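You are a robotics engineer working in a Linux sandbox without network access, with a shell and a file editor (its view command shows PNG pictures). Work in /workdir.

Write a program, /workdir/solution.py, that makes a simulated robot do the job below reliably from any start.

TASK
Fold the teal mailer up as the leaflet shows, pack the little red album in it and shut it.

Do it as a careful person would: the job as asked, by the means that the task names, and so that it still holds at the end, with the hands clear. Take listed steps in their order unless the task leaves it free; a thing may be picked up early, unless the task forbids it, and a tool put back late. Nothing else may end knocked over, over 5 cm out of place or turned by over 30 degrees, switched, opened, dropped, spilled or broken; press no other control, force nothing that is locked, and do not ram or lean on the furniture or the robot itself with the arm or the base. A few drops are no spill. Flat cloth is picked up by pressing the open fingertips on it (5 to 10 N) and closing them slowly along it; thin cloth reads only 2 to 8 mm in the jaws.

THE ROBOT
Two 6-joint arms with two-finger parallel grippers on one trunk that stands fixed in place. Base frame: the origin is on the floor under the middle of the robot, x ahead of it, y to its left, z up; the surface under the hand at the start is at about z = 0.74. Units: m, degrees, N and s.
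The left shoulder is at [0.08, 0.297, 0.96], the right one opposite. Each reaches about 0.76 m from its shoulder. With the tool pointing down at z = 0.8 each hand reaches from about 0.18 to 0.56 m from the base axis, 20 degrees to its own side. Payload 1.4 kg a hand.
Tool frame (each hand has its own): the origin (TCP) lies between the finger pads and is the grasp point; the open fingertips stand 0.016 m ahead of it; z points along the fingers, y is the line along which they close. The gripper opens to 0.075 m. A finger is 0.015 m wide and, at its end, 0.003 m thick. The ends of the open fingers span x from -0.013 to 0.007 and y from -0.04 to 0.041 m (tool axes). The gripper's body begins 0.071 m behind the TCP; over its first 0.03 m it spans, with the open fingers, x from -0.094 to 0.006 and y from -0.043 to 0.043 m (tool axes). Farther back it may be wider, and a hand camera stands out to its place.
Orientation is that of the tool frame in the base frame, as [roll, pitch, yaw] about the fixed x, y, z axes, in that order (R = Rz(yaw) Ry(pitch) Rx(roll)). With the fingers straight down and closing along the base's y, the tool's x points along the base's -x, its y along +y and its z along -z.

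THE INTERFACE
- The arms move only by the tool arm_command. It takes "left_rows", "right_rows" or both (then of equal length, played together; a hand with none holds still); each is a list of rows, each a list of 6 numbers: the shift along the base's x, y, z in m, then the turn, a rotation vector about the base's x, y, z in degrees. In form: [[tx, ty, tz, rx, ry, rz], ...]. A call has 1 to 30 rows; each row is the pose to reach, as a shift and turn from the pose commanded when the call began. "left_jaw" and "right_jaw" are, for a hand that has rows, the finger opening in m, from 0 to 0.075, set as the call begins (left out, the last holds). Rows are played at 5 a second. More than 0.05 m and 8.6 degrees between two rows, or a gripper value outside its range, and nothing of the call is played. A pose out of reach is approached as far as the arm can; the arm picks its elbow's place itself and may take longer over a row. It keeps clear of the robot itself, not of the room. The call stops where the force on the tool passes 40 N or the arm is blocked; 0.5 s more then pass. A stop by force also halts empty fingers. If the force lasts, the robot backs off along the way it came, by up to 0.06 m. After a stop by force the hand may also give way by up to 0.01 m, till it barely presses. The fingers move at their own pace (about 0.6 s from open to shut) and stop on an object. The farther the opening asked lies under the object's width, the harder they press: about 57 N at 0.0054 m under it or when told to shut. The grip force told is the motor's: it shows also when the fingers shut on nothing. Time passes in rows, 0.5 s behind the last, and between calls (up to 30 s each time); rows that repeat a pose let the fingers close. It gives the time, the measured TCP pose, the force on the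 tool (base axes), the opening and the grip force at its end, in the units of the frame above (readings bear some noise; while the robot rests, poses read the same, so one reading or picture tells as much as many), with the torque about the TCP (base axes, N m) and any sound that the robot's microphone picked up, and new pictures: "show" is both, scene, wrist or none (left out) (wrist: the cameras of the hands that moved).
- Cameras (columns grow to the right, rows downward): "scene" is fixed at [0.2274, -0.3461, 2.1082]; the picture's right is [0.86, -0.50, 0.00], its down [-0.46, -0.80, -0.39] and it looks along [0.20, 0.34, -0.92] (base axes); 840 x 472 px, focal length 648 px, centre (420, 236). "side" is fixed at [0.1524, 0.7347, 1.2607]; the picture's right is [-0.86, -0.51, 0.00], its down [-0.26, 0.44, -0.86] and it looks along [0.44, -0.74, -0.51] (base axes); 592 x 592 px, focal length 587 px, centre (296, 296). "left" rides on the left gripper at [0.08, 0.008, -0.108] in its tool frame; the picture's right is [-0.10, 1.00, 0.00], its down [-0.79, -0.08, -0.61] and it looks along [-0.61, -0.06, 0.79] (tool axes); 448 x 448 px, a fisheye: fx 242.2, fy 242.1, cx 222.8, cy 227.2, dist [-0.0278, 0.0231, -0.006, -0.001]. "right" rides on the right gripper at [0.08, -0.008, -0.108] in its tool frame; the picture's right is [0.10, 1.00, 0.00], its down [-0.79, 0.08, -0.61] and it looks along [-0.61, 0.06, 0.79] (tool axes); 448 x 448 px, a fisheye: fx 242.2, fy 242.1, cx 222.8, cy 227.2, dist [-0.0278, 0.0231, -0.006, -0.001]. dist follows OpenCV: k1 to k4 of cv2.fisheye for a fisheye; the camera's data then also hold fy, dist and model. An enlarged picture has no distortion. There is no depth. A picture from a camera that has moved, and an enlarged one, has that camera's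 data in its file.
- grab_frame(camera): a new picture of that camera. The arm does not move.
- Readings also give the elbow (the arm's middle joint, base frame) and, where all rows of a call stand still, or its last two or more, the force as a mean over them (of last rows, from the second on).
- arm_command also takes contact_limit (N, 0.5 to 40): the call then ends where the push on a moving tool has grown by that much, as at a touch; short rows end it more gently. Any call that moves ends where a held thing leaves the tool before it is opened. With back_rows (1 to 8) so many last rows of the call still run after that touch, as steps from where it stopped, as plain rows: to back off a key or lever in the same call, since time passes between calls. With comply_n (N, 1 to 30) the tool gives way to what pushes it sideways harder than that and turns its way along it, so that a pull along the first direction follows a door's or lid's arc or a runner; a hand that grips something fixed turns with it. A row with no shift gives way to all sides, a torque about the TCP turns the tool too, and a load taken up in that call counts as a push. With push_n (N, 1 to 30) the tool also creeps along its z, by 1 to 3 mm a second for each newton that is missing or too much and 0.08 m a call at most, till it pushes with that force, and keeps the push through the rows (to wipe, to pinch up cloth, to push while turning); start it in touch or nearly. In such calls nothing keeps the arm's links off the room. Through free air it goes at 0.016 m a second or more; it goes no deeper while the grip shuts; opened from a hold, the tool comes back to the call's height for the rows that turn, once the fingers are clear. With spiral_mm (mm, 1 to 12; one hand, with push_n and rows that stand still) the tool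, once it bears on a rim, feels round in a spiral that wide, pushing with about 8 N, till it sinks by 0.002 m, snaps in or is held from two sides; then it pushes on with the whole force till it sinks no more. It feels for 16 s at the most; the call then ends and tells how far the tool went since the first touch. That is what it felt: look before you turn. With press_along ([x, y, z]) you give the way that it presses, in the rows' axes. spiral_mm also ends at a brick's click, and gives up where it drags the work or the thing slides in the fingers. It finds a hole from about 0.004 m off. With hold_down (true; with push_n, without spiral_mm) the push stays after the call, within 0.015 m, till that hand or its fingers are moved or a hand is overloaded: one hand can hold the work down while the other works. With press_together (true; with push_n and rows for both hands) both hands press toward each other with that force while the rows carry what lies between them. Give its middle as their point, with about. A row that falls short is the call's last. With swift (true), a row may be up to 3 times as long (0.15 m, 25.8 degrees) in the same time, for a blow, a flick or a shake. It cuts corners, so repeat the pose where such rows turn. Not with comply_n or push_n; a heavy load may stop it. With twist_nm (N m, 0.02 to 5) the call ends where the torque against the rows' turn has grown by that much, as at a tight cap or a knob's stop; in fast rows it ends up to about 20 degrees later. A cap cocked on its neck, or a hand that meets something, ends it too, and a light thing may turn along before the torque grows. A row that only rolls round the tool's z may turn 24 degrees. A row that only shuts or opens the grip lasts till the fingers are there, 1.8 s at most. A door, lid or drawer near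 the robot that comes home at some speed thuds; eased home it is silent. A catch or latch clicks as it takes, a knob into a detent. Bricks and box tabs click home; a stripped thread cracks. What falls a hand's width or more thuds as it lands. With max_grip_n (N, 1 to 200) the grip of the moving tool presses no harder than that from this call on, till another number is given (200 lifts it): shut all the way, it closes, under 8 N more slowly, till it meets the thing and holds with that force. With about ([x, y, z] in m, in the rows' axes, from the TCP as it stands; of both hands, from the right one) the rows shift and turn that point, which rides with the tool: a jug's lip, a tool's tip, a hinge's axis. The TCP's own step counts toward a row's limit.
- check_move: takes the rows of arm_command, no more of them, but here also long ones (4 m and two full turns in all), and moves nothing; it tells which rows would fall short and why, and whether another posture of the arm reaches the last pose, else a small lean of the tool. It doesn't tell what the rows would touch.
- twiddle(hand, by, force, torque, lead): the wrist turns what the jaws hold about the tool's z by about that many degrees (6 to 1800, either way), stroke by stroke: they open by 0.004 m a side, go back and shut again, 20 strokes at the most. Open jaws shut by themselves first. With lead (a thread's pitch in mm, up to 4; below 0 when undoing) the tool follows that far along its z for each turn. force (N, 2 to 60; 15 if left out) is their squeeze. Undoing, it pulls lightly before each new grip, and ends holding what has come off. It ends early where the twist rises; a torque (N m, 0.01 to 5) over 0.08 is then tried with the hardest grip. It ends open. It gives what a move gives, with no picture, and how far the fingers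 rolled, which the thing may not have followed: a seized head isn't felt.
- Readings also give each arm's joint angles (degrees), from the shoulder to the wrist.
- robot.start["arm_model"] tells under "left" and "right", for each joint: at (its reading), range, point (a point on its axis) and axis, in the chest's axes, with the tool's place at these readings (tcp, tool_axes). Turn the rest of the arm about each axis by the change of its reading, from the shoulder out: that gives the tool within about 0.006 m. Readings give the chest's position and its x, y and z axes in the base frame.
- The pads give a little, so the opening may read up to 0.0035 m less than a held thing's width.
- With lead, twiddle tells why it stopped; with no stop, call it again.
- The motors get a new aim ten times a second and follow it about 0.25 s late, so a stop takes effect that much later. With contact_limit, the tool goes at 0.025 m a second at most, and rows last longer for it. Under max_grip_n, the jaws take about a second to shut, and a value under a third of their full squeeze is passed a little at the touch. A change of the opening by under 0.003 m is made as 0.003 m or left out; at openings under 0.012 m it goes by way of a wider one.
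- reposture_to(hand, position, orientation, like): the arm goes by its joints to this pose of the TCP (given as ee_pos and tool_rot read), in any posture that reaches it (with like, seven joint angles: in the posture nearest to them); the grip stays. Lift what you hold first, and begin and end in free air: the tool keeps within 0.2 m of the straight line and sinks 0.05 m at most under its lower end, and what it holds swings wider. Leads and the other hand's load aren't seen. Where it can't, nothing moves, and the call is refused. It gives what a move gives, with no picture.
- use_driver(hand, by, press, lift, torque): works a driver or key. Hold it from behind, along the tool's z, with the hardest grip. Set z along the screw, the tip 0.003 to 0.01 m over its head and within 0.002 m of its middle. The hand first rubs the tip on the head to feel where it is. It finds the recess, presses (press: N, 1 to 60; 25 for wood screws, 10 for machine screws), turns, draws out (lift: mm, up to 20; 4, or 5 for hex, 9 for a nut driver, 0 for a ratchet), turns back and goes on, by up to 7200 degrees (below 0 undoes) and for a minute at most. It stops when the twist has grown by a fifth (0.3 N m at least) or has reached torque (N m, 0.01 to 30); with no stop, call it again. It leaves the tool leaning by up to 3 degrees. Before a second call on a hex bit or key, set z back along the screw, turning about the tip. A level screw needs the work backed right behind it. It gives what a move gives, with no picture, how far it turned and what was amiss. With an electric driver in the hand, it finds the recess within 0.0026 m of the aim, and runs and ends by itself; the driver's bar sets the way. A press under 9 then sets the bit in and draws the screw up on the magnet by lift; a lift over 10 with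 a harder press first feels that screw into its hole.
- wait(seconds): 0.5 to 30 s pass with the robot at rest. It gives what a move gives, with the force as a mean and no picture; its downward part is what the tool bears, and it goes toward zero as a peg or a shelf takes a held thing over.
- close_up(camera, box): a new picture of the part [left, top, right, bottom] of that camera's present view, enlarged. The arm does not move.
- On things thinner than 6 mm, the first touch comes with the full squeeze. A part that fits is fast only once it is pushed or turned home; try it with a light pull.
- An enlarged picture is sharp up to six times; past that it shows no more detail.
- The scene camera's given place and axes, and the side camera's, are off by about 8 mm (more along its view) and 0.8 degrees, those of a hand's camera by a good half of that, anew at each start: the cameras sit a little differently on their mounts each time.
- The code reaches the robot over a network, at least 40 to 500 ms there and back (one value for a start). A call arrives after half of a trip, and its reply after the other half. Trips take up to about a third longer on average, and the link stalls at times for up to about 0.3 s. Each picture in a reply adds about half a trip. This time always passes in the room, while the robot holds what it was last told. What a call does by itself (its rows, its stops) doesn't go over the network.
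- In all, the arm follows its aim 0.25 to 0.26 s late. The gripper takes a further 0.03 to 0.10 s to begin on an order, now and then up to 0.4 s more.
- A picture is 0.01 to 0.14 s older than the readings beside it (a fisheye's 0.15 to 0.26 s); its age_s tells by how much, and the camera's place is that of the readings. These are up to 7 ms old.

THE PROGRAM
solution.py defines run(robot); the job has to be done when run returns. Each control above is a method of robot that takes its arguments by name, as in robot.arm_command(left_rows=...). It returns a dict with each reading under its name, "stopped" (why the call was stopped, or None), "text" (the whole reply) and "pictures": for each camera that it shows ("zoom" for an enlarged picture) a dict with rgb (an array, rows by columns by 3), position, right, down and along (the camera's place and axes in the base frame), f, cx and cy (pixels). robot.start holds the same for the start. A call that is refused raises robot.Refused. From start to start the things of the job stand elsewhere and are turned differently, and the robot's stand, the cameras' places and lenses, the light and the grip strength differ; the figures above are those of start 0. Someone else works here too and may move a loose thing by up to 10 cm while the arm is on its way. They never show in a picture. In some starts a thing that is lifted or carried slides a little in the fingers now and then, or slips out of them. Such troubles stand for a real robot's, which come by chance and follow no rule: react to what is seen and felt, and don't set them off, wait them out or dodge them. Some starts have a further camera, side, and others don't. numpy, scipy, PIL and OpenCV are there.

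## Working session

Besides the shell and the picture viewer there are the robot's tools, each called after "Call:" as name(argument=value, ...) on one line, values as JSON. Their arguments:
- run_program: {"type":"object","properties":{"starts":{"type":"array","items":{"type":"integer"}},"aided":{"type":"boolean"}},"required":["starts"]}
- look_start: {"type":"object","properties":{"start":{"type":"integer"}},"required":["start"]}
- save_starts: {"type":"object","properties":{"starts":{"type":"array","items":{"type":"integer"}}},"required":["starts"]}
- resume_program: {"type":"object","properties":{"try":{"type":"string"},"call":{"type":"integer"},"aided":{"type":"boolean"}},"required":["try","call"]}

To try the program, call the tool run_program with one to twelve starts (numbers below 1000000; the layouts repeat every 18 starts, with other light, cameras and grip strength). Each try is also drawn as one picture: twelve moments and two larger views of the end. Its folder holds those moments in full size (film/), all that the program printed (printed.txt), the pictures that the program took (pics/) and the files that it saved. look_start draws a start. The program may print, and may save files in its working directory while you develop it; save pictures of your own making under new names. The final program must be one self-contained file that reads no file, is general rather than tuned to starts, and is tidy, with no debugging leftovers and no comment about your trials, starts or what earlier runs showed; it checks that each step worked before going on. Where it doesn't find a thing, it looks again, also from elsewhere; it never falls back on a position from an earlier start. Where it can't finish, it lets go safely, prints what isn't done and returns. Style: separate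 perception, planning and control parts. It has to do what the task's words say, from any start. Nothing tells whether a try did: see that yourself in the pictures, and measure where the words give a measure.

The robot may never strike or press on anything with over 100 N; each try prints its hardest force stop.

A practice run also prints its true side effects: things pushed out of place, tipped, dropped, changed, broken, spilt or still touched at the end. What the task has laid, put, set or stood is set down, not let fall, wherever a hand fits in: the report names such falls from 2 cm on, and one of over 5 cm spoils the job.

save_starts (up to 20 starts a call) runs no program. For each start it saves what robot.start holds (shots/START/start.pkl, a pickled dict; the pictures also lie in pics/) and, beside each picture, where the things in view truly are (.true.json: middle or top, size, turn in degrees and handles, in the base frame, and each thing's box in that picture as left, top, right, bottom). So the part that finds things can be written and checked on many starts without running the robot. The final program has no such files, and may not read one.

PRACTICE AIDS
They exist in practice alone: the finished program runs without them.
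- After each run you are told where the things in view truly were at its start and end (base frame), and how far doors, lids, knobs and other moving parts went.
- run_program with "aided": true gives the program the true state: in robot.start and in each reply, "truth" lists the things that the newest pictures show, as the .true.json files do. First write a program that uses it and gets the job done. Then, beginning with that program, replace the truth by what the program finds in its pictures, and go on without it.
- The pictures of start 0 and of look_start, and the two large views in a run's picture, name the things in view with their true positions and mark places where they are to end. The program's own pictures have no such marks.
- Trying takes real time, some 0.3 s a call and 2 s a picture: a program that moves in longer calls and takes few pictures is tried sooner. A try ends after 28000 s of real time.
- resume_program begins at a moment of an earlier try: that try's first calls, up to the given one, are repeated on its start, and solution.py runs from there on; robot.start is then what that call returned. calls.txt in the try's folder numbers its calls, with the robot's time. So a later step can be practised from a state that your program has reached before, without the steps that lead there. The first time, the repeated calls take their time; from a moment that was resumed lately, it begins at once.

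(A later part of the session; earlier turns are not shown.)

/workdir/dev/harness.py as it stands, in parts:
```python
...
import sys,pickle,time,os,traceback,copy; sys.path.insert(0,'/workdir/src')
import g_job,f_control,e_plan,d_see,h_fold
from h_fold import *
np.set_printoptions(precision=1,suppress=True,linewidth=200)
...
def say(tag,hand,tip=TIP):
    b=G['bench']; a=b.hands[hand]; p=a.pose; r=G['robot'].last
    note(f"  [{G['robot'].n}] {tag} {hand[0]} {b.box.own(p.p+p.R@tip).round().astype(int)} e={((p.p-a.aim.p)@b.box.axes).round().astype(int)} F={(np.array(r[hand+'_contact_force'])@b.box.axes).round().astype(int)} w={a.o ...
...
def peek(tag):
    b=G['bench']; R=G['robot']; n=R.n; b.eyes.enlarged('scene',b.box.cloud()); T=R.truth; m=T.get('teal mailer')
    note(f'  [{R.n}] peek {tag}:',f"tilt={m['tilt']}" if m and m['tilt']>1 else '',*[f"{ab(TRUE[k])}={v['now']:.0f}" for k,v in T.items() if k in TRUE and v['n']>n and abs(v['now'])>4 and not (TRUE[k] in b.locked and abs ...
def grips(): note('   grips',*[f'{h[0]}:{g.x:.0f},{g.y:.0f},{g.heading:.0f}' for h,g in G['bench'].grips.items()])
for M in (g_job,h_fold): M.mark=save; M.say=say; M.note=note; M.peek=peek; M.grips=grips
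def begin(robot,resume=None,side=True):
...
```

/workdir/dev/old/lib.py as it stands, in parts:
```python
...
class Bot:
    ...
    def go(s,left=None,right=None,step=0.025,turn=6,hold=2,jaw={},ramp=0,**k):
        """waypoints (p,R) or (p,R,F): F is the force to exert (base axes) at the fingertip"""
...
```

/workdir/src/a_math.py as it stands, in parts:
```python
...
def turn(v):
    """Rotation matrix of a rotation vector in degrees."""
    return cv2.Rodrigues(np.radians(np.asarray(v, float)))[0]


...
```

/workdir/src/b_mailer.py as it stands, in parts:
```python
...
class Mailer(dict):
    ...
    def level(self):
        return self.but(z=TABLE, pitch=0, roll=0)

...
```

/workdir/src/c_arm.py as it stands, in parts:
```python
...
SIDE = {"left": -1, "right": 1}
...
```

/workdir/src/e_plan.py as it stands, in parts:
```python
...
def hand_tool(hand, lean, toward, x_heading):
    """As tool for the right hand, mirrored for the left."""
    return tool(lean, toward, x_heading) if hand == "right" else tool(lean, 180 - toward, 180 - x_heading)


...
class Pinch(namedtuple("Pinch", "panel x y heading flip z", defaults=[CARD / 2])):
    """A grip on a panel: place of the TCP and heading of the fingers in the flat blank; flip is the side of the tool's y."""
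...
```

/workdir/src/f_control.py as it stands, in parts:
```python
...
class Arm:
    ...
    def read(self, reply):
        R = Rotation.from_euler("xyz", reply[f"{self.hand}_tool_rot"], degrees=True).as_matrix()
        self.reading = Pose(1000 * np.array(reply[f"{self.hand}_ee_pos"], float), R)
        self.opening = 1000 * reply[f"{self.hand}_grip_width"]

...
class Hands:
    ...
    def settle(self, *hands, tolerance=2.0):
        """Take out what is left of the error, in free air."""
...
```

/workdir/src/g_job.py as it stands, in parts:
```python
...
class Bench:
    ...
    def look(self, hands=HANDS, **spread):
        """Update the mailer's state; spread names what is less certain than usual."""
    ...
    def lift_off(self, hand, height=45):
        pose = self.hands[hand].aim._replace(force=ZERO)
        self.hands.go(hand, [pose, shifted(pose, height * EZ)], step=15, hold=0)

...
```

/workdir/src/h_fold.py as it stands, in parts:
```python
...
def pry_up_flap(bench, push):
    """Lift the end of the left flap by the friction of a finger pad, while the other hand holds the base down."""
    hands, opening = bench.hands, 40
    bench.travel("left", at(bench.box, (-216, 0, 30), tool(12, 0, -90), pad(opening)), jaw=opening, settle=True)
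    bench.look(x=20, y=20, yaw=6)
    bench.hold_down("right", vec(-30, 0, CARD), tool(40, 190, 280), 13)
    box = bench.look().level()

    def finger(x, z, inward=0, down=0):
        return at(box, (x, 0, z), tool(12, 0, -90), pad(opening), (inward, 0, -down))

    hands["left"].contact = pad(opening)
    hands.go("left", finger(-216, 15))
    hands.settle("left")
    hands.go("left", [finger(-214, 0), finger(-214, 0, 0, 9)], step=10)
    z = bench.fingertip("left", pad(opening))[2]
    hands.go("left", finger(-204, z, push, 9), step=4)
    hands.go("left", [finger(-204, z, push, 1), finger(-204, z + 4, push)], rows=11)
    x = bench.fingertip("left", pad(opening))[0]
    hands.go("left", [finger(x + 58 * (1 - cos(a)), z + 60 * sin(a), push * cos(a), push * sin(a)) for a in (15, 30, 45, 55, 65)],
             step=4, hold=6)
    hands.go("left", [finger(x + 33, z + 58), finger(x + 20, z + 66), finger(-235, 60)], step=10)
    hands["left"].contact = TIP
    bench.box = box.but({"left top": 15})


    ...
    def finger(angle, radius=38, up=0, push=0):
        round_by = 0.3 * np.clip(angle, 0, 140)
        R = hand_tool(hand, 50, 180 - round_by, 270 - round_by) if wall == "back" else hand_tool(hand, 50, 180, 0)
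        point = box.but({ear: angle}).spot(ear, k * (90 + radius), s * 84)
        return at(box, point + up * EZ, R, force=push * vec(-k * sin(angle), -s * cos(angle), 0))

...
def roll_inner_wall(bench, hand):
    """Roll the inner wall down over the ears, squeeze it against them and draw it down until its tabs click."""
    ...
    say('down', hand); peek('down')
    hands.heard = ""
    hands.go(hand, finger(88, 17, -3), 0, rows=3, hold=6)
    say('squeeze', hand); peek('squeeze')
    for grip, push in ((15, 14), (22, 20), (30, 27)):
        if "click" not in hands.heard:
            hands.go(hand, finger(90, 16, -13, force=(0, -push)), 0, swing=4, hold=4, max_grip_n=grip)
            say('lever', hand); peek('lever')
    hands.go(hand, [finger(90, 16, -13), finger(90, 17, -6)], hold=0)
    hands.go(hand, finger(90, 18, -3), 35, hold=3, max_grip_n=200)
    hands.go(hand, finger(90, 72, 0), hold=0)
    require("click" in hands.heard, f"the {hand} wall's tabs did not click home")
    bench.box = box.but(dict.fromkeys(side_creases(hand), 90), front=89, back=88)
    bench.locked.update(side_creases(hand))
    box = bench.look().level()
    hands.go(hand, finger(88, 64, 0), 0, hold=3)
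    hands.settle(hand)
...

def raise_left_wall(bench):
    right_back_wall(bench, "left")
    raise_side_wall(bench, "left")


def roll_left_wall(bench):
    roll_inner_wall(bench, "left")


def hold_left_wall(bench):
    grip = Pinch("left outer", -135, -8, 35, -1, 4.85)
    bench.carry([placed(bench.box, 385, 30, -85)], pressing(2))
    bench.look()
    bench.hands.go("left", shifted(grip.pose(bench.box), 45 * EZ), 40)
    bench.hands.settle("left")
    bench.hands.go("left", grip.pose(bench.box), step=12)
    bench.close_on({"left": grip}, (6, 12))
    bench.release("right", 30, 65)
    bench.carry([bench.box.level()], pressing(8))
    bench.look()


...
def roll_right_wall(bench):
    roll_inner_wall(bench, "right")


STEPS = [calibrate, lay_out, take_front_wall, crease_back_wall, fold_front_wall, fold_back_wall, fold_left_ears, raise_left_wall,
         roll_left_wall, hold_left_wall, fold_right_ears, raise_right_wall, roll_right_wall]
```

Call:
run_program(starts=[3,9,15,6], aided=true)

```text
start 3: the program ran to its end; ended at 613 s after 383 calls; force stops 0; side effects: swap box left side is still touched; swap box left inner is still touched; picture: runs/087_start3/film.png
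truly, at the start (base frame, m): teal mailer middle [0.402, 0.168, 0.741], turned -118.0 degrees; little red album middle [0.428, -0.156, 0.751], turned 89.0 degrees; teal mailer inside top [0.405, 0.166, 0.743], turned -118.0 degrees; teal mailer front wall middle [0.327, 0.208, 0.741], turned to 0.0 degrees (shut 90.0, open 0.0); teal mailer right inner wall middle [0.316, 0.01, 0.741], turned to 0.0 degrees (shut 90.0, open 0.0); teal mailer left front ear middle [0.383, 0.31, 0.741], turned to -0.0 degrees (shut 90.0, open 0.0); teal mailer right wall top middle [0.33, 0.036, 0.741], turned to 0.0 degrees (shut 90.0, open 0.0); teal mailer left outer wall middle [0.459, 0.273, 0.741], turned to -0.0 degrees (shut 90.0, open 0.0); teal mailer right outer wall middle [0.344, 0.062, 0.741], turned to -0.0 degrees (shut 90.0, open 0.0); teal mailer left wall top middle [0.473, 0.3, 0.741], turned to 0.0 degrees (shut 90.0, open 0.0); teal mailer right front ear middle [0.272, 0.106, 0.741], turned to -0.0 degrees (shut 90.0, open 0.0); teal mailer back wall middle [0.477, 0.127, 0.741], turned to -0.0 degrees (shut 90.0, open 0.0); teal mailer left inner wall middle [0.487, 0.325, 0.741], turned to 0.0 degrees (shut 90.0, open 0.0); teal mailer right back ear middle [0.42, 0.026, 0.741], turned to 0.0 degrees (shut 90.0, open 0.0); teal mailer left back ear middle [0.531, 0.23, 0.741], turned to 0.0 degrees (shut 90.0, open 0.0); teal mailer right lid wing middle [0.504, -0.003, 0.741], turned to 0.0 degrees (shut 90.0, open 0.0)
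truly, at the end (base frame, m): teal mailer middle [0.379, 0.04, 0.741], turned -85.0 degrees; little red album middle [0.616, -0.168, 0.751], turned 82.0 degrees; teal mailer inside top [0.383, 0.041, 0.743], turned -85.0 degrees; teal mailer left wall top middle [0.371, 0.129, 0.795], turned to 88.5 degrees (shut 90.0, open 0.0); teal mailer left inner wall middle [0.372, 0.127, 0.769], turned to 92.0 degrees (shut 90.0, open 0.0); teal mailer left outer wall middle [0.371, 0.133, 0.768], turned to 90.5 degrees (shut 90.0, open 0.0); teal mailer left front ear middle [0.338, 0.127, 0.767], turned to 90.0 degrees (shut 90.0, open 0.0); teal mailer right wall top middle [0.388, -0.049, 0.795], turned to 88.8 degrees (shut 90.0, open 0.0); teal mailer left back ear middle [0.405, 0.133, 0.767], turned to 90.0 degrees (shut 90.0, open 0.0); teal mailer right front ear middle [0.354, -0.052, 0.767], turned to 89.5 degrees (shut 90.0, open 0.0); teal mailer right inner wall middle [0.387, -0.046, 0.769], turned to 90.4 degrees (shut 90.0, open 0.0); teal mailer right outer wall middle [0.388, -0.053, 0.768], turned to 89.5 degrees (shut 90.0, open 0.0); teal mailer right lid wing middle [0.449, -0.055, 0.853], turned to 0.9 degrees (shut 90.0, open 0.0); teal mailer right back ear middle [0.421, -0.046, 0.767], turned to 89.5 degrees (shut 90.0, open 0.0); teal mailer left lid wing middle [0.43, 0.147, 0.853], turned to 1.2 degrees (shut 90.0, open 0.0); teal mailer front wall middle [0.32, 0.035, 0.768], turned to 88.6 degrees (shut 90.0, open 0.0)
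truly, parts that move: teal mailer front wall turns from 90 (shut) to 0 (open) degrees: 0 at the start, 0 to 134.1 on the way, 88.6 at the end; teal mailer right inner wall turns from 90 (shut) to 0 (open) degrees: 0 at the start, 0 to 108 on the way, 90.4 at the end; teal mailer left front ear turns from 90 (shut) to 0 (open) degrees: -0 at the start, -0.5 to 146.5 on the way, 90 at the end; teal mailer right wall top turns from 90 (shut) to 0 (open) degrees: 0 at the start, 0 to 99.6 on the way, 88.8 at the end; teal mailer left outer wall turns from 90 (shut) to 0 (open) degrees: -0 at the start, -0.1 to 90.5 on the way, 90.5 at the end; teal mailer right outer wall turns from 90 (shut) to 0 (open) degrees: -0 at the start, -1.2 to 90.5 on the way, 89.5 at the end; teal mailer left wall top turns from 90 (shut) to 0 (open) degrees: 0 at the start, 0 to 98.1 on the way, 88.5 at the end; teal mailer right front ear turns from 90 (shut) to 0 (open) degrees: -0 at the start, -0.6 to 134.7 on the way, 89.5 at the end

start 9: the program ran to its end; ended at 610 s after 378 calls; force stops 0; side effects: swap box left side is still touched; swap box left inner is still touched; picture: runs/087_start9/film.png
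truly, at the start (base frame, m): teal mailer middle [0.33, 0.177, 0.741], turned -89.0 degrees; little red album middle [0.377, -0.146, 0.751], turned 106.0 degrees; teal mailer inside top [0.334, 0.177, 0.743], turned -89.0 degrees; teal mailer left outer wall middle [0.328, 0.297, 0.741], turned to -0.0 degrees (shut 90.0, open 0.0); teal mailer right inner wall middle [0.334, -0.003, 0.741], turned to 0.0 degrees (shut 90.0, open 0.0); teal mailer left front ear middle [0.244, 0.291, 0.741], turned to -0.0 degrees (shut 90.0, open 0.0); teal mailer left wall top middle [0.327, 0.326, 0.741], turned to 0.0 degrees (shut 90.0, open 0.0); teal mailer right wall top middle [0.333, 0.027, 0.741], turned to 0.0 degrees (shut 90.0, open 0.0); teal mailer right front ear middle [0.249, 0.059, 0.741], turned to -0.0 degrees (shut 90.0, open 0.0); teal mailer left inner wall middle [0.326, 0.356, 0.741], turned to 0.0 degrees (shut 90.0, open 0.0); teal mailer front wall middle [0.245, 0.175, 0.741], turned to 0.0 degrees (shut 90.0, open 0.0); teal mailer right outer wall middle [0.333, 0.057, 0.741], turned to -0.0 degrees (shut 90.0, open 0.0); teal mailer left back ear middle [0.412, 0.294, 0.741], turned to 0.0 degrees (shut 90.0, open 0.0); teal mailer back wall middle [0.416, 0.178, 0.741], turned to -0.0 degrees (shut 90.0, open 0.0); teal mailer right back ear middle [0.417, 0.063, 0.741], turned to 0.0 degrees (shut 90.0, open 0.0); teal mailer left lid wing middle [0.499, 0.281, 0.741], turned to 0.0 degrees (shut 90.0, open 0.0)
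truly, at the end (base frame, m): teal mailer middle [0.381, 0.023, 0.741], turned -84.0 degrees; little red album middle [0.604, -0.183, 0.751], turned 96.0 degrees; teal mailer inside top [0.385, 0.023, 0.743], turned -84.0 degrees; teal mailer left wall top middle [0.372, 0.112, 0.795], turned to 79.0 degrees (shut 90.0, open 0.0); teal mailer left inner wall middle [0.372, 0.109, 0.77], turned to 101.4 degrees (shut 90.0, open 0.0); teal mailer left outer wall middle [0.372, 0.115, 0.768], turned to 90.5 degrees (shut 90.0, open 0.0); teal mailer left front ear middle [0.339, 0.109, 0.767], turned to 90.0 degrees (shut 90.0, open 0.0); teal mailer right wall top middle [0.39, -0.067, 0.795], turned to 88.0 degrees (shut 90.0, open 0.0); teal mailer left back ear middle [0.405, 0.116, 0.767], turned to 90.0 degrees (shut 90.0, open 0.0); teal mailer right inner wall middle [0.39, -0.063, 0.769], turned to 91.2 degrees (shut 90.0, open 0.0); teal mailer right outer wall middle [0.39, -0.07, 0.768], turned to 89.5 degrees (shut 90.0, open 0.0); teal mailer right front ear middle [0.357, -0.07, 0.767], turned to 89.5 degrees (shut 90.0, open 0.0); teal mailer right lid wing middle [0.451, -0.072, 0.853], turned to 0.7 degrees (shut 90.0, open 0.0); teal mailer right back ear middle [0.423, -0.064, 0.767], turned to 89.5 degrees (shut 90.0, open 0.0); teal mailer left lid wing middle [0.431, 0.13, 0.853], turned to 1.3 degrees (shut 90.0, open 0.0); teal mailer front wall middle [0.322, 0.017, 0.768], turned to 89.1 degrees (shut 90.0, open 0.0)
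truly, parts that move: teal mailer left outer wall turns from 90 (shut) to 0 (open) degrees: -0 at the start, -0.1 to 90.5 on the way, 90.5 at the end; teal mailer right inner wall turns from 90 (shut) to 0 (open) degrees: 0 at the start, 0 to 107.8 on the way, 91.2 at the end; teal mailer left front ear turns from 90 (shut) to 0 (open) degrees: -0 at the start, -10.8 to 144.4 on the way, 90 at the end; teal mailer left wall top turns from 90 (shut) to 0 (open) degrees: 0 at the start, 0 to 91.7 on the way, 79 at the end; teal mailer right wall top turns from 90 (shut) to 0 (open) degrees: 0 at the start, -0.1 to 99.5 on the way, 88 at the end; teal mailer right front ear turns from 90 (shut) to 0 (open) degrees: -0 at the start, -10.8 to 140.4 on the way, 89.5 at the end; teal mailer left inner wall turns from 90 (shut) to 0 (open) degrees: 0 at the start, -0.3 to 111.1 on the way, 101.4 at the end; teal mailer front wall turns from 90 (shut) to 0 (open) degrees: 0 at the start, 0 to 139.8 on the way, 89.1 at the end

start 15: the program ran to its end; ended at 730 s after 403 calls; force stops 0; side effects: swap box left side is still touched; swap box left inner is still touched; picture: runs/087_start15/film.png
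truly, at the start (base frame, m): teal mailer middle [0.268, 0.124, 0.741], turned -29.0 degrees; little red album middle [0.551, -0.06, 0.751], turned 160.0 degrees; teal mailer inside top [0.27, 0.128, 0.743], turned -29.0 degrees; teal mailer back wall middle [0.309, 0.2, 0.741], turned to -0.0 degrees (shut 90.0, open 0.0); teal mailer lid middle [0.349, 0.273, 0.741], turned to -0.0 degrees (shut 90.0, open 0.0); teal mailer right lid wing middle [0.439, 0.226, 0.741], turned to 0.0 degrees (shut 90.0, open 0.0); teal mailer left lid wing middle [0.261, 0.323, 0.741], turned to 0.0 degrees (shut 90.0, open 0.0); teal mailer right back ear middle [0.41, 0.143, 0.741], turned to 0.0 degrees (shut 90.0, open 0.0); teal mailer left back ear middle [0.207, 0.254, 0.741], turned to 0.0 degrees (shut 90.0, open 0.0); teal mailer tuck flap middle [0.388, 0.343, 0.741], turned to -0.0 degrees (shut 90.0, open 0.0); teal mailer right outer wall middle [0.373, 0.067, 0.741], turned to -0.0 degrees (shut 90.0, open 0.0); teal mailer left outer wall middle [0.163, 0.182, 0.741], turned to -0.0 degrees (shut 90.0, open 0.0); teal mailer right wall top middle [0.4, 0.053, 0.741], turned to 0.0 degrees (shut 90.0, open 0.0); teal mailer left wall top middle [0.137, 0.196, 0.741], turned to 0.0 degrees (shut 90.0, open 0.0); teal mailer front wall middle [0.227, 0.05, 0.741], turned to 0.0 degrees (shut 90.0, open 0.0); teal mailer right inner wall middle [0.425, 0.038, 0.741], turned to 0.0 degrees (shut 90.0, open 0.0)
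truly, at the end (base frame, m): teal mailer middle [0.382, 0.033, 0.741], turned -86.0 degrees; little red album middle [0.607, -0.185, 0.751], turned 154.0 degrees; teal mailer inside top [0.386, 0.033, 0.743], turned -86.0 degrees; teal mailer left wall top middle [0.376, 0.122, 0.795], turned to 80.3 degrees (shut 90.0, open 0.0); teal mailer left inner wall middle [0.376, 0.119, 0.769], turned to 100.1 degrees (shut 90.0, open 0.0); teal mailer left outer wall middle [0.376, 0.126, 0.768], turned to 90.5 degrees (shut 90.0, open 0.0); teal mailer left front ear middle [0.343, 0.12, 0.767], turned to 90.0 degrees (shut 90.0, open 0.0); teal mailer left back ear middle [0.41, 0.125, 0.767], turned to 90.0 degrees (shut 90.0, open 0.0); teal mailer right wall top middle [0.389, -0.057, 0.795], turned to 85.7 degrees (shut 90.0, open 0.0); teal mailer right inner wall middle [0.389, -0.053, 0.769], turned to 93.5 degrees (shut 90.0, open 0.0); teal mailer right outer wall middle [0.389, -0.061, 0.768], turned to 89.5 degrees (shut 90.0, open 0.0); teal mailer right front ear middle [0.355, -0.059, 0.767], turned to 89.5 degrees (shut 90.0, open 0.0); teal mailer right lid wing middle [0.45, -0.064, 0.853], turned to 0.9 degrees (shut 90.0, open 0.0); teal mailer right back ear middle [0.422, -0.055, 0.767], turned to 89.5 degrees (shut 90.0, open 0.0); teal mailer left lid wing middle [0.436, 0.138, 0.853], turned to 1.2 degrees (shut 90.0, open 0.0); teal mailer front wall middle [0.323, 0.029, 0.768], turned to 88.8 degrees (shut 90.0, open 0.0)
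truly, parts that move: teal mailer back wall turns from 90 (shut) to 0 (open) degrees: -0 at the start, -0 to 92.3 on the way, 88.2 at the end; teal mailer lid turns from 90 (shut) to 0 (open) degrees: -0 at the start, -0.1 to 11.3 on the way, 0.6 at the end; teal mailer right lid wing turns from 90 (shut) to 0 (open) degrees: 0 at the start, 0 to 1.4 on the way, 0.9 at the end; teal mailer left lid wing turns from 90 (shut) to 0 (open) degrees: 0 at the start, -3.1 to 3.1 on the way, 1.2 at the end; teal mailer right back ear turns from 90 (shut) to 0 (open) degrees: 0 at the start, -1 to 139.1 on the way, 89.5 at the end; teal mailer left back ear turns from 90 (shut) to 0 (open) degrees: 0 at the start, -9.8 to 153.1 on the way, 90 at the end; teal mailer tuck flap turns from 90 (shut) to 0 (open) degrees: -0 at the start, -0 to 1.4 on the way, 1.1 at the end; teal mailer right outer wall turns from 90 (shut) to 0 (open) degrees: -0 at the start, -1.1 to 90.5 on the way, 89.5 at the end

start 6: the program ran to its end; ended at 572 s after 356 calls; force stops 0; side effects: swap box left side is still touched; swap box left inner is still touched; picture: runs/087_start6/film.png
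truly, at the start (base frame, m): teal mailer middle [0.409, 0.111, 0.741], turned -58.0 degrees; little red album middle [0.742, -0.103, 0.751], turned 19.0 degrees; teal mailer inside top [0.413, 0.113, 0.743], turned -58.0 degrees; teal mailer left front ear middle [0.277, 0.166, 0.741], turned to -0.0 degrees (shut 90.0, open 0.0); teal mailer left outer wall middle [0.347, 0.213, 0.741], turned to -0.0 degrees (shut 90.0, open 0.0); teal mailer left wall top middle [0.331, 0.239, 0.741], turned to 0.0 degrees (shut 90.0, open 0.0); teal mailer left inner wall middle [0.316, 0.264, 0.741], turned to 0.0 degrees (shut 90.0, open 0.0); teal mailer front wall middle [0.337, 0.066, 0.741], turned to 0.0 degrees (shut 90.0, open 0.0); teal mailer left back ear middle [0.421, 0.254, 0.741], turned to 0.0 degrees (shut 90.0, open 0.0); teal mailer back wall middle [0.482, 0.156, 0.741], turned to -0.0 degrees (shut 90.0, open 0.0); teal mailer right front ear middle [0.398, -0.032, 0.741], turned to -0.0 degrees (shut 90.0, open 0.0); teal mailer left lid wing middle [0.502, 0.287, 0.741], turned to 0.0 degrees (shut 90.0, open 0.0); teal mailer right outer wall middle [0.472, 0.009, 0.741], turned to -0.0 degrees (shut 90.0, open 0.0); teal mailer lid middle [0.554, 0.199, 0.741], turned to -0.0 degrees (shut 90.0, open 0.0); teal mailer right wall top middle [0.488, -0.017, 0.741], turned to 0.0 degrees (shut 90.0, open 0.0); teal mailer right back ear middle [0.542, 0.056, 0.741], turned to 0.0 degrees (shut 90.0, open 0.0)
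truly, at the end (base frame, m): teal mailer middle [0.385, 0.037, 0.741], turned -84.0 degrees; little red album middle [0.742, -0.103, 0.751], turned 19.0 degrees; teal mailer inside top [0.389, 0.037, 0.743], turned -84.0 degrees; teal mailer left wall top middle [0.376, 0.126, 0.795], turned to 80.8 degrees (shut 90.0, open 0.0); teal mailer left inner wall middle [0.376, 0.123, 0.769], turned to 99.7 degrees (shut 90.0, open 0.0); teal mailer left outer wall middle [0.375, 0.129, 0.768], turned to 90.5 degrees (shut 90.0, open 0.0); teal mailer left front ear middle [0.342, 0.122, 0.767], turned to 90.0 degrees (shut 90.0, open 0.0); teal mailer right wall top middle [0.395, -0.053, 0.795], turned to 86.5 degrees (shut 90.0, open 0.0); teal mailer left back ear middle [0.409, 0.13, 0.767], turned to 90.0 degrees (shut 90.0, open 0.0); teal mailer right front ear middle [0.362, -0.057, 0.767], turned to 89.5 degrees (shut 90.0, open 0.0); teal mailer right inner wall middle [0.395, -0.049, 0.769], turned to 92.8 degrees (shut 90.0, open 0.0); teal mailer right outer wall middle [0.396, -0.056, 0.768], turned to 89.5 degrees (shut 90.0, open 0.0); teal mailer right lid wing middle [0.457, -0.057, 0.853], turned to 1.0 degrees (shut 90.0, open 0.0); teal mailer right back ear middle [0.429, -0.049, 0.767], turned to 89.5 degrees (shut 90.0, open 0.0); teal mailer left lid wing middle [0.434, 0.144, 0.853], turned to 1.3 degrees (shut 90.0, open 0.0); teal mailer front wall middle [0.326, 0.03, 0.768], turned to 88.6 degrees (shut 90.0, open 0.0)
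truly, parts that move: teal mailer left front ear turns from 90 (shut) to 0 (open) degrees: -0 at the start, -11.5 to 142.5 on the way, 90 at the end; teal mailer left outer wall turns from 90 (shut) to 0 (open) degrees: -0 at the start, -0.1 to 90.5 on the way, 90.5 at the end; teal mailer left wall top turns from 90 (shut) to 0 (open) degrees: 0 at the start, 0 to 97.2 on the way, 80.8 at the end; teal mailer left inner wall turns from 90 (shut) to 0 (open) degrees: 0 at the start, -0.8 to 111 on the way, 99.7 at the end; teal mailer front wall turns from 90 (shut) to 0 (open) degrees: 0 at the start, 0 to 140.1 on the way, 88.6 at the end; teal mailer left back ear turns from 90 (shut) to 0 (open) degrees: 0 at the start, -11.3 to 154.4 on the way, 90 at the end; teal mailer back wall turns from 90 (shut) to 0 (open) degrees: -0 at the start, -0 to 92.3 on the way, 88.4 at the end; teal mailer right front ear turns from 90 (shut) to 0 (open) degrees: -0 at the start, -11.5 to 130.1 on the way, 89.5 at the end
```

```bash
cd /workdir; V='grips|album|travel|flap|\] over|calib' W=140 python dev/n.py 087 fold_front_wall | grep -E "##|back over|seat|lever|squeeze|fold_back|SETB|!|nudged|roll_"
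```

```text
## start15
[225] peek back over: tilt=36 l=10 lbe=-4 lt=20 f=45
=== fold_back_wall 234
[268] peek nudged: tilt=5 b=92 lbe=91 lt=20 f=88 lfe=85
[296] squeeze l [-87 -7 22] e=[1 5 5] F=[-2 1 3] w=8.6
[297] peek squeeze: b=84 lbe=90 lo=90 lt=69 f=87 li=111 lfe=90
! 298 ['heard: click, click']
[298] lever l [-91 -8 19] e=[-1 4 3] F=[-5 2 16] w=14.6
[299] peek lever: b=84 lbe=90 lo=90 lt=80 f=87 li=101 lfe=90
[311] seat l [-89 -14 55] e=[-1 -2 -2] F=[1 0 16] w=0.0
[312] peek seat: b=88 lt=79 f=87 li=100
=== roll_left_wall 317
[384] squeeze r [83 -8 21] e=[-5 4 6] F=[-1 2 1] w=8.6
[385] peek squeeze: rbe=90 ro=90 rt=74 lt=80 f=88 ri=106 li=100 rfe=90
! 386 ['heard: click, click']
[386] lever r [86 -9 19] e=[-4 3 5] F=[3 0 18] w=13.6
[387] peek lever: rbe=90 ro=90 rt=80 lt=80 f=88 ri=101 li=100 rfe=90
[397] seat r [89 -13 56] e=[1 -2 -1] F=[0 -1 18] w=0.0
[398] peek seat: rt=86 lt=80 f=89 ri=94 li=100
=== roll_right_wall 403
## start3
[198] peek back over: tilt=35 f=47 lt=23 b=138 lbe=-5 l=10
=== fold_back_wall 207
[241] peek nudged: tilt=5 f=88 lfe=87 lt=23 b=92 lbe=92
[269] squeeze l [-88 -6 22] e=[0 7 5] F=[-1 1 1] w=8.6
[270] peek squeeze: f=87 lfe=90 lo=90 lt=70 b=86 li=110 lbe=90
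! 271 ['heard: click, click']
[271] lever l [-92 -7 19] e=[-2 6 3] F=[-4 1 17] w=14.9
[272] peek lever: f=88 lfe=90 lo=90 lt=80 b=86 li=100 lbe=90
[284] seat l [-88 -14 55] e=[0 -1 -2] F=[0 -2 16] w=0.0
[285] peek seat: f=88 b=88
=== roll_left_wall 290
[361] squeeze r [87 -7 25] e=[-1 5 8] F=[1 1 2] w=8.6
[362] peek squeeze: f=88 ri=108 rt=72 ro=90 rfe=90 rbe=90
! 363 ['heard: click, click']
[363] lever r [89 -8 21] e=[0 4 5] F=[4 0 17] w=14.0
[364] peek lever: f=88 ri=100 rt=80 ro=90 rfe=90 rbe=90
! 365 ['right hand out of reach, approached as far as the arm can: row 1 (row 1: the arm would meet the other arm; short by 0.009 m and 1.0 
[377] seat r [88 -16 55] e=[0 -4 -3] F=[2 -1 16] w=0.0
[378] peek seat: f=88
=== roll_right_wall 383
## start6
[173] peek back over: tilt=36 lt=18 f=46 lbe=-5 l=10
=== fold_back_wall 182
[218] peek nudged: tilt=5 lfe=84 lt=18 f=88 lbe=92 b=92
[246] squeeze l [-86 -5 22] e=[2 7 5] F=[-1 3 2] w=8.8
[247] peek squeeze: lfe=90 lo=90 lt=69 li=111 f=87 lbe=90 b=86
! 248 ['heard: click, click']
[248] lever l [-89 -7 19] e=[1 5 3] F=[-4 0 15] w=15.0
[249] peek lever: lfe=90 lo=90 lt=80 li=100 f=87 lbe=90 b=86
[261] seat l [-89 -17 55] e=[-1 -4 -2] F=[0 0 13] w=0.0
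[262] peek seat: lt=80 li=99 f=88 b=88
=== roll_left_wall 267
[336] squeeze r [83 -4 21] e=[-5 7 7] F=[-2 1 3] w=8.5
[337] peek squeeze: lt=81 li=100 f=87 rfe=90 ro=90 rt=70 rbe=90 ri=110
! 338 ['heard: click, click']
[338] lever r [86 -6 18] e=[-4 6 5] F=[3 -1 17] w=13.6
[339] peek lever: lt=81 li=100 f=87 rfe=90 ro=90 rt=80 rbe=90 ri=100
[350] seat r [88 -16 55] e=[0 -4 -3] F=[1 -1 17] w=0.0
[351] peek seat: lt=81 li=100 f=88 rt=86
=== roll_right_wall 356
## start9
[193] peek back over: tilt=38 lt=22 f=44 lbe=-4 b=138 l=12
=== fold_back_wall 202
[238] peek nudged: tilt=5 lfe=86 lt=22 f=88 lbe=88 b=92
[266] squeeze l [-87 -8 23] e=[1 3 5] F=[0 2 2] w=8.6
[267] peek squeeze: lo=90 lfe=90 lt=69 li=111 f=88 lbe=90 b=85
! 268 ['heard: click, click']
[268] lever l [-90 -9 22] e=[0 3 5] F=[-4 -1 18] w=13.9
[269] peek lever: lo=90 lfe=90 lt=80 li=101 f=88 lbe=90 b=85
[279] seat l [-90 -16 54] e=[-2 -3 -3] F=[0 0 14] w=0.0
[280] peek seat: lt=79 li=100 f=88 b=88
=== roll_left_wall 285
[356] squeeze r [86 -9 19] e=[-3 3 5] F=[0 2 1] w=8.7
[357] peek squeeze: ri=108 lt=79 rt=72 rfe=90 li=101 f=89 ro=90 rbe=90
! 358 ['right hand out of reach, approached as far as the arm can: row 5 (row 5: the arm would meet the other arm; short by 0.004 m and 1.0 
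[359] lever r [88 -9 18] e=[0 0 0] F=[1 0 3] w=13.3
[360] peek lever: ri=101 lt=79 rt=80 rfe=90 li=101 f=89 ro=90 rbe=90
! 361 ['right hand out of reach, approached as far as the arm can: row 1 (row 1: the arm would meet the other arm; short by 0.006 m and 2.0 
[372] seat r [88 -14 58] e=[0 -1 0] F=[0 0 17] w=0.0
[373] peek seat: lt=79 li=101 f=89
=== roll_right_wall 378
```

```bash
cd /workdir; python - <<'E'
p='src/h_fold.py'; s=open(p).read()
s=s.replace("hands.go(hand, [finger(90, 16, -13), finger(90, 17, -6)], hold=0)","hands.go(hand, finger(90, 17, -6), hold=0)")
old=s[s.index("    box = bench.look().level()\n    hands.go(hand, finger(88, 64, 0), 0, hold=3)"):s.index("def raise_left_wall")]
new='''

def seat_side_wall(bench, hand):
    """Press the wall's top level with the width of the fingertips."""
    hands, k, R = bench.hands, SIDE[hand], turn(15 * EX) @ hand_tool(hand, 0, 180, 0)
    hands.go(hand, at(bench.box, (k * 87, -12, 75), R), 0, swing=8)
    hands.settle(hand)
    box = bench.look().level()
    hands.go(hand, [at(box, (k * 87, -12, 57), R, force=-push * EZ) for push in (0, 14)], step=8)
    say('seat', hand); peek('seat')
    bench.lift_off(hand, 20)
    bench.look()


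'''
s=s.replace(old,new)
s=s.replace('''    roll_inner_wall(bench, "left")\n''','''    roll_inner_wall(bench, "left")\n    seat_side_wall(bench, "left")\n''').replace('''    roll_inner_wall(bench, "right")\n''','''    roll_inner_wall(bench, "right")\n    seat_side_wall(bench, "right")\n''')
s=s.replace('Pinch("left outer", -135, -8, 35, -1, 4.85)','Pinch("left outer", -135, -8, 45, -1, 4.85)')
s=s.replace("STEPS = [calibrate","FOLDING = [calibrate")
open(p,'w').write(s)
p='dev/harness.py'; s=open(p).read()
s=s.replace("import g_job,f_control,e_plan,d_see,h_fold\nfrom h_fold import *","import g_job,f_control,e_plan,d_see,h_fold,i_shut\nfrom i_shut import *").replace("for M in (g_job,h_fold):","for M in (g_job,h_fold,i_shut):")
open(p,'w').write(s)
E
cat dev/dry.py; grep -n "def find_album" -A42 src/d_see.py
```

```text
#!/usr/bin/env python3
"""dry.py START : runs solution.py against a fake robot that draws the bench's own belief"""
import sys,os,pickle,json,glob,shutil
shutil.rmtree('/tmp/dry',ignore_errors=True); os.makedirs('/tmp/dry'); os.chdir('/tmp/dry')
sys.path.insert(0,'/workdir'); sys.path.insert(0,'/workdir/dev')
import harness; from harness import *
st=sys.argv[1]
class Fake:
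    class Refused(Exception): pass
    def __init__(s):
        s.start=pickle.load(open(f'/workdir/shots/{st}/start.pkl','rb')); s.r={k:v for k,v in s.start.items() if k!='pictures'}
        T={t['name']:t for f in glob.glob(f'/workdir/shots/{st}/pics/*.true.json') for t in json.load(open(f))['things']}; m=T['teal mailer']; a=T['little red album']
        s.box=flat_mailer(m['centre'][0]*1000,m['centre'][1]*1000,m['yaw']); s.album=Album(np.array(a['centre'])*1000,a['yaw']); s.mount={}
        for h in HANDS: A=Arm(h,s.start); v=View(s.start['pictures'][h]); s.mount[h]=(A.reading.R.T@(v.position-A.reading.p),A.reading.R.T@v.axes)
    def rep(s,**k):
        b=G['bench']; r=dict(s.r,stopped=None,text='',heard='click, click',**k)
        for h in HANDS:
            a=b.hands[h]; p,R,_=linkage(h,np.clip(a.errors.read_joints(a.aim)+BACKLASH*a.travel,*LIMITS.T))[0]
            r[h+'_ee_pos']=list(p/1000); r[h+'_tool_rot']=list(Rotation.from_matrix(R).as_euler('xyz',degrees=True)); r[h+'_grip_width']=max(a.jaw,s.width(h))/1000
        return r
    def width(s,h):
        b=G['bench']; p=b.hands[h].aim.p
        if b.album and norm(p-b.album.centre)<22 and abs(p[2]-b.album.centre[2])<17: return 56
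        if b.box is None: return 0
        for k,(R,t) in b.box.frames().items():
            q=(p-t)@R
            if abs(q[2]-1.5)<6 and panel_at(q)==list(PANELS).index(k): return 9 if k.endswith(('outer','inner')) and b.box[k.split()[0]+' top']>60 else 2.2
        return 2.2
    def picture(s,cam,box=None):
        b=G['bench']; d=dict(b.eyes.fixed[cam].data if cam in b.eyes.fixed else s.start['pictures'][cam]); H,W=d['rgb'].shape[:2]
        if box: k=min(W/(box[2]-box[0]),H/(box[3]-box[1])); d.update(f=d['f']*k,cx=(d['cx']-box[0])*k,cy=(d['cy']-box[1])*k)
        if cam in HANDS:
            a=b.hands[cam]; A=a.reading.R@s.mount[cam][1]; d.update(position=(a.reading.p+a.reading.R@s.mount[cam][0])/1000,right=A[:,0],down=A[:,1],along=A[:,2])
        v=View(d)
        if cam in HANDS: v.position,v.axes=a.errors.true_camera(v.position,v.axes,a.reading,a.travel)
        else: v.move(b.eyes.offsets[cam])
        im=np.zeros((H,W,3),'u1')+np.array([210,155,100],'u1'); stk=(b.box or s.box).stacked()
        im[painted(by_panel(v.project(rim_points(stk))),(H,W))>0]=(60,150,140)
        im[painted([cv2.convexHull(v.project(album_corners(b.album or s.album)).astype('f4'))[:,0]],(H,W))>0]=(150,50,45)
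        d['rgb']=im; return d
    def grab_frame(s,camera): return s.rep(pictures={camera:s.picture(camera)})
    def close_up(s,camera,box): return s.rep(pictures={'zoom':s.picture(camera,box)})
    def __getattr__(s,n): return lambda **k:s.rep()
play=Hands.play
def checked(self,aims,jaws,options):
    b=G['bench']; worst=[99]*4; n=max(map(len,aims.values())); near={}
    for i in sorted(set(list(range(0,n,3))+[n-1])):
        P={}
        for h in HANDS:
            w=aims[h][i] if h in aims else self[h].aim; P[h]=hand_points(w,jaws.get(h,self[h].jaw)); L=(P[h]-w.p)@w.R
            worst[1]=min(worst[1],trunk_gap(P[h])); worst[2]=min(worst[2],margin(h,w)); worst[3]=min(worst[3],P[h][L[:,2]<-15][:,2].min()-TABLE)
            if i==n-1 and b.box is not None and h in aims:
                for k,(R,t) in b.box.frames().items():
                    q=(P[h][L[:,2]<-25]-t)@R; q=q[panel_at(q)==list(PANELS).index(k)]
                    if len(q) and np.abs(q[:,2]-1.5).min()<6: near[h[0]+':'+ab(k)]=round(np.abs(q[:,2]-1.5).min())
            P[h]=np.vstack([P[h],wrist_points(h,w)])
        worst[0]=min(worst[0],cKDTree(P['left']).query(P['right'])[0].min())
    out=[f'{t} {v:.0f}' for t,v,lim in zip(('hands','trunk','joint','table'),worst,(20,15,4,6)) if v<lim]
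    if out or near: print(f'call {G["robot"].n+1}:',*out,near or '',[f.name+':'+str(f.lineno) for f in traceback.extract_stack() if f.filename.split('/')[-1][:2] in ('h_','i_','so')][-1])
    play(self,aims,jaws,options)
Hands.play=checked
import solution
t=time.time(); solution.run(Fake()); print('calls',G['robot'].n,f'{time.time()-t:.0f}s'); os.system("grep -v ' look \\|\\] album' notes.txt | tail -%s"%(sys.argv[2] if len(sys.argv)>2 else 20))
241:def find_album(views, floor=TABLE):
242-    """The album lying flat at that height, or None."""
243-    reds = [view.red() for view in views]
244-    top = floor + ALBUM_SIZE[2]
245-    candidates = []
246-    for view, red in zip(views, reds):
247-        seen = cv2.morphologyEx(top_view(view, red, top, 2), cv2.MORPH_CLOSE, np.ones((5, 5)))
248-        for contour in cv2.findContours(seen, cv2.RETR_EXTERNAL, cv2.CHAIN_APPROX_SIMPLE)[0]:
249-            (column, row), (a, b), angle = cv2.minAreaRect(contour)
250-            if 15 < min(a, b) and max(a, b) < 70:
251-                candidates.append(dict(x=2 * row, y=2 * column - 600, yaw=-angle + (90 if a < b else 0)))
252-
253-    def album(values):
254-        return Album(vec(values["x"], values["y"], top - ALBUM_SIZE[2] / 2), values["yaw"])
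255-
256-    def patch(view, red, values):
257-        """Red around the album's place, with the print on its cover filled in."""
258-        near = painted([view.project(album(values).centre + 90 * np.array([bearing(a) for a in range(0, 360, 30)]))], view.size)
259-        points = cv2.findNonZero(red & near)
260-        return np.zeros_like(red) if points is None else painted([cv2.convexHull(points)[:, 0]], view.size)
261-
262-    def score(values, patches):
263-        total = 0
264-        for view, red in zip(views, patches):
265-            corners = view.project(album_corners(album(values))).astype("f4")
266-            cover, body = painted([corners[:4]], view.size) > 0, painted([cv2.convexHull(corners)[:, 0]], view.size) > 0
267-            bare = cover & (red == 0) & (view.tint < WOOD)
268-            total += (int(red[body].sum()) + 0.2 * int(red[cover].sum()) - int(bare.sum())) / view.density(album(values).centre) ** 2
269-        return total
270-
271-    results = []
272-    for guess in candidates:
273-        if all(np.hypot(guess["x"] - other["x"], guess["y"] - other["y"]) > 40 for _, other in results):
274-            patches = [patch(view, red, guess) for view, red in zip(views, reds)]
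275-            values = search(lambda v: score(v, patches), guess, dict(x=6, y=6, yaw=10), (1, 0.5, 0.25, 0.12, 0.06))
276-            results.append((score(values, patches), values))
277-    merit, values = max(results, key=lambda result: result[0], default=(0, None))
278-    return album(values) if merit > 2500 else None
279-
280-
281-Sighting = namedtuple("Sighting", "reading travel nominal position axes weight")
282-
283-
```

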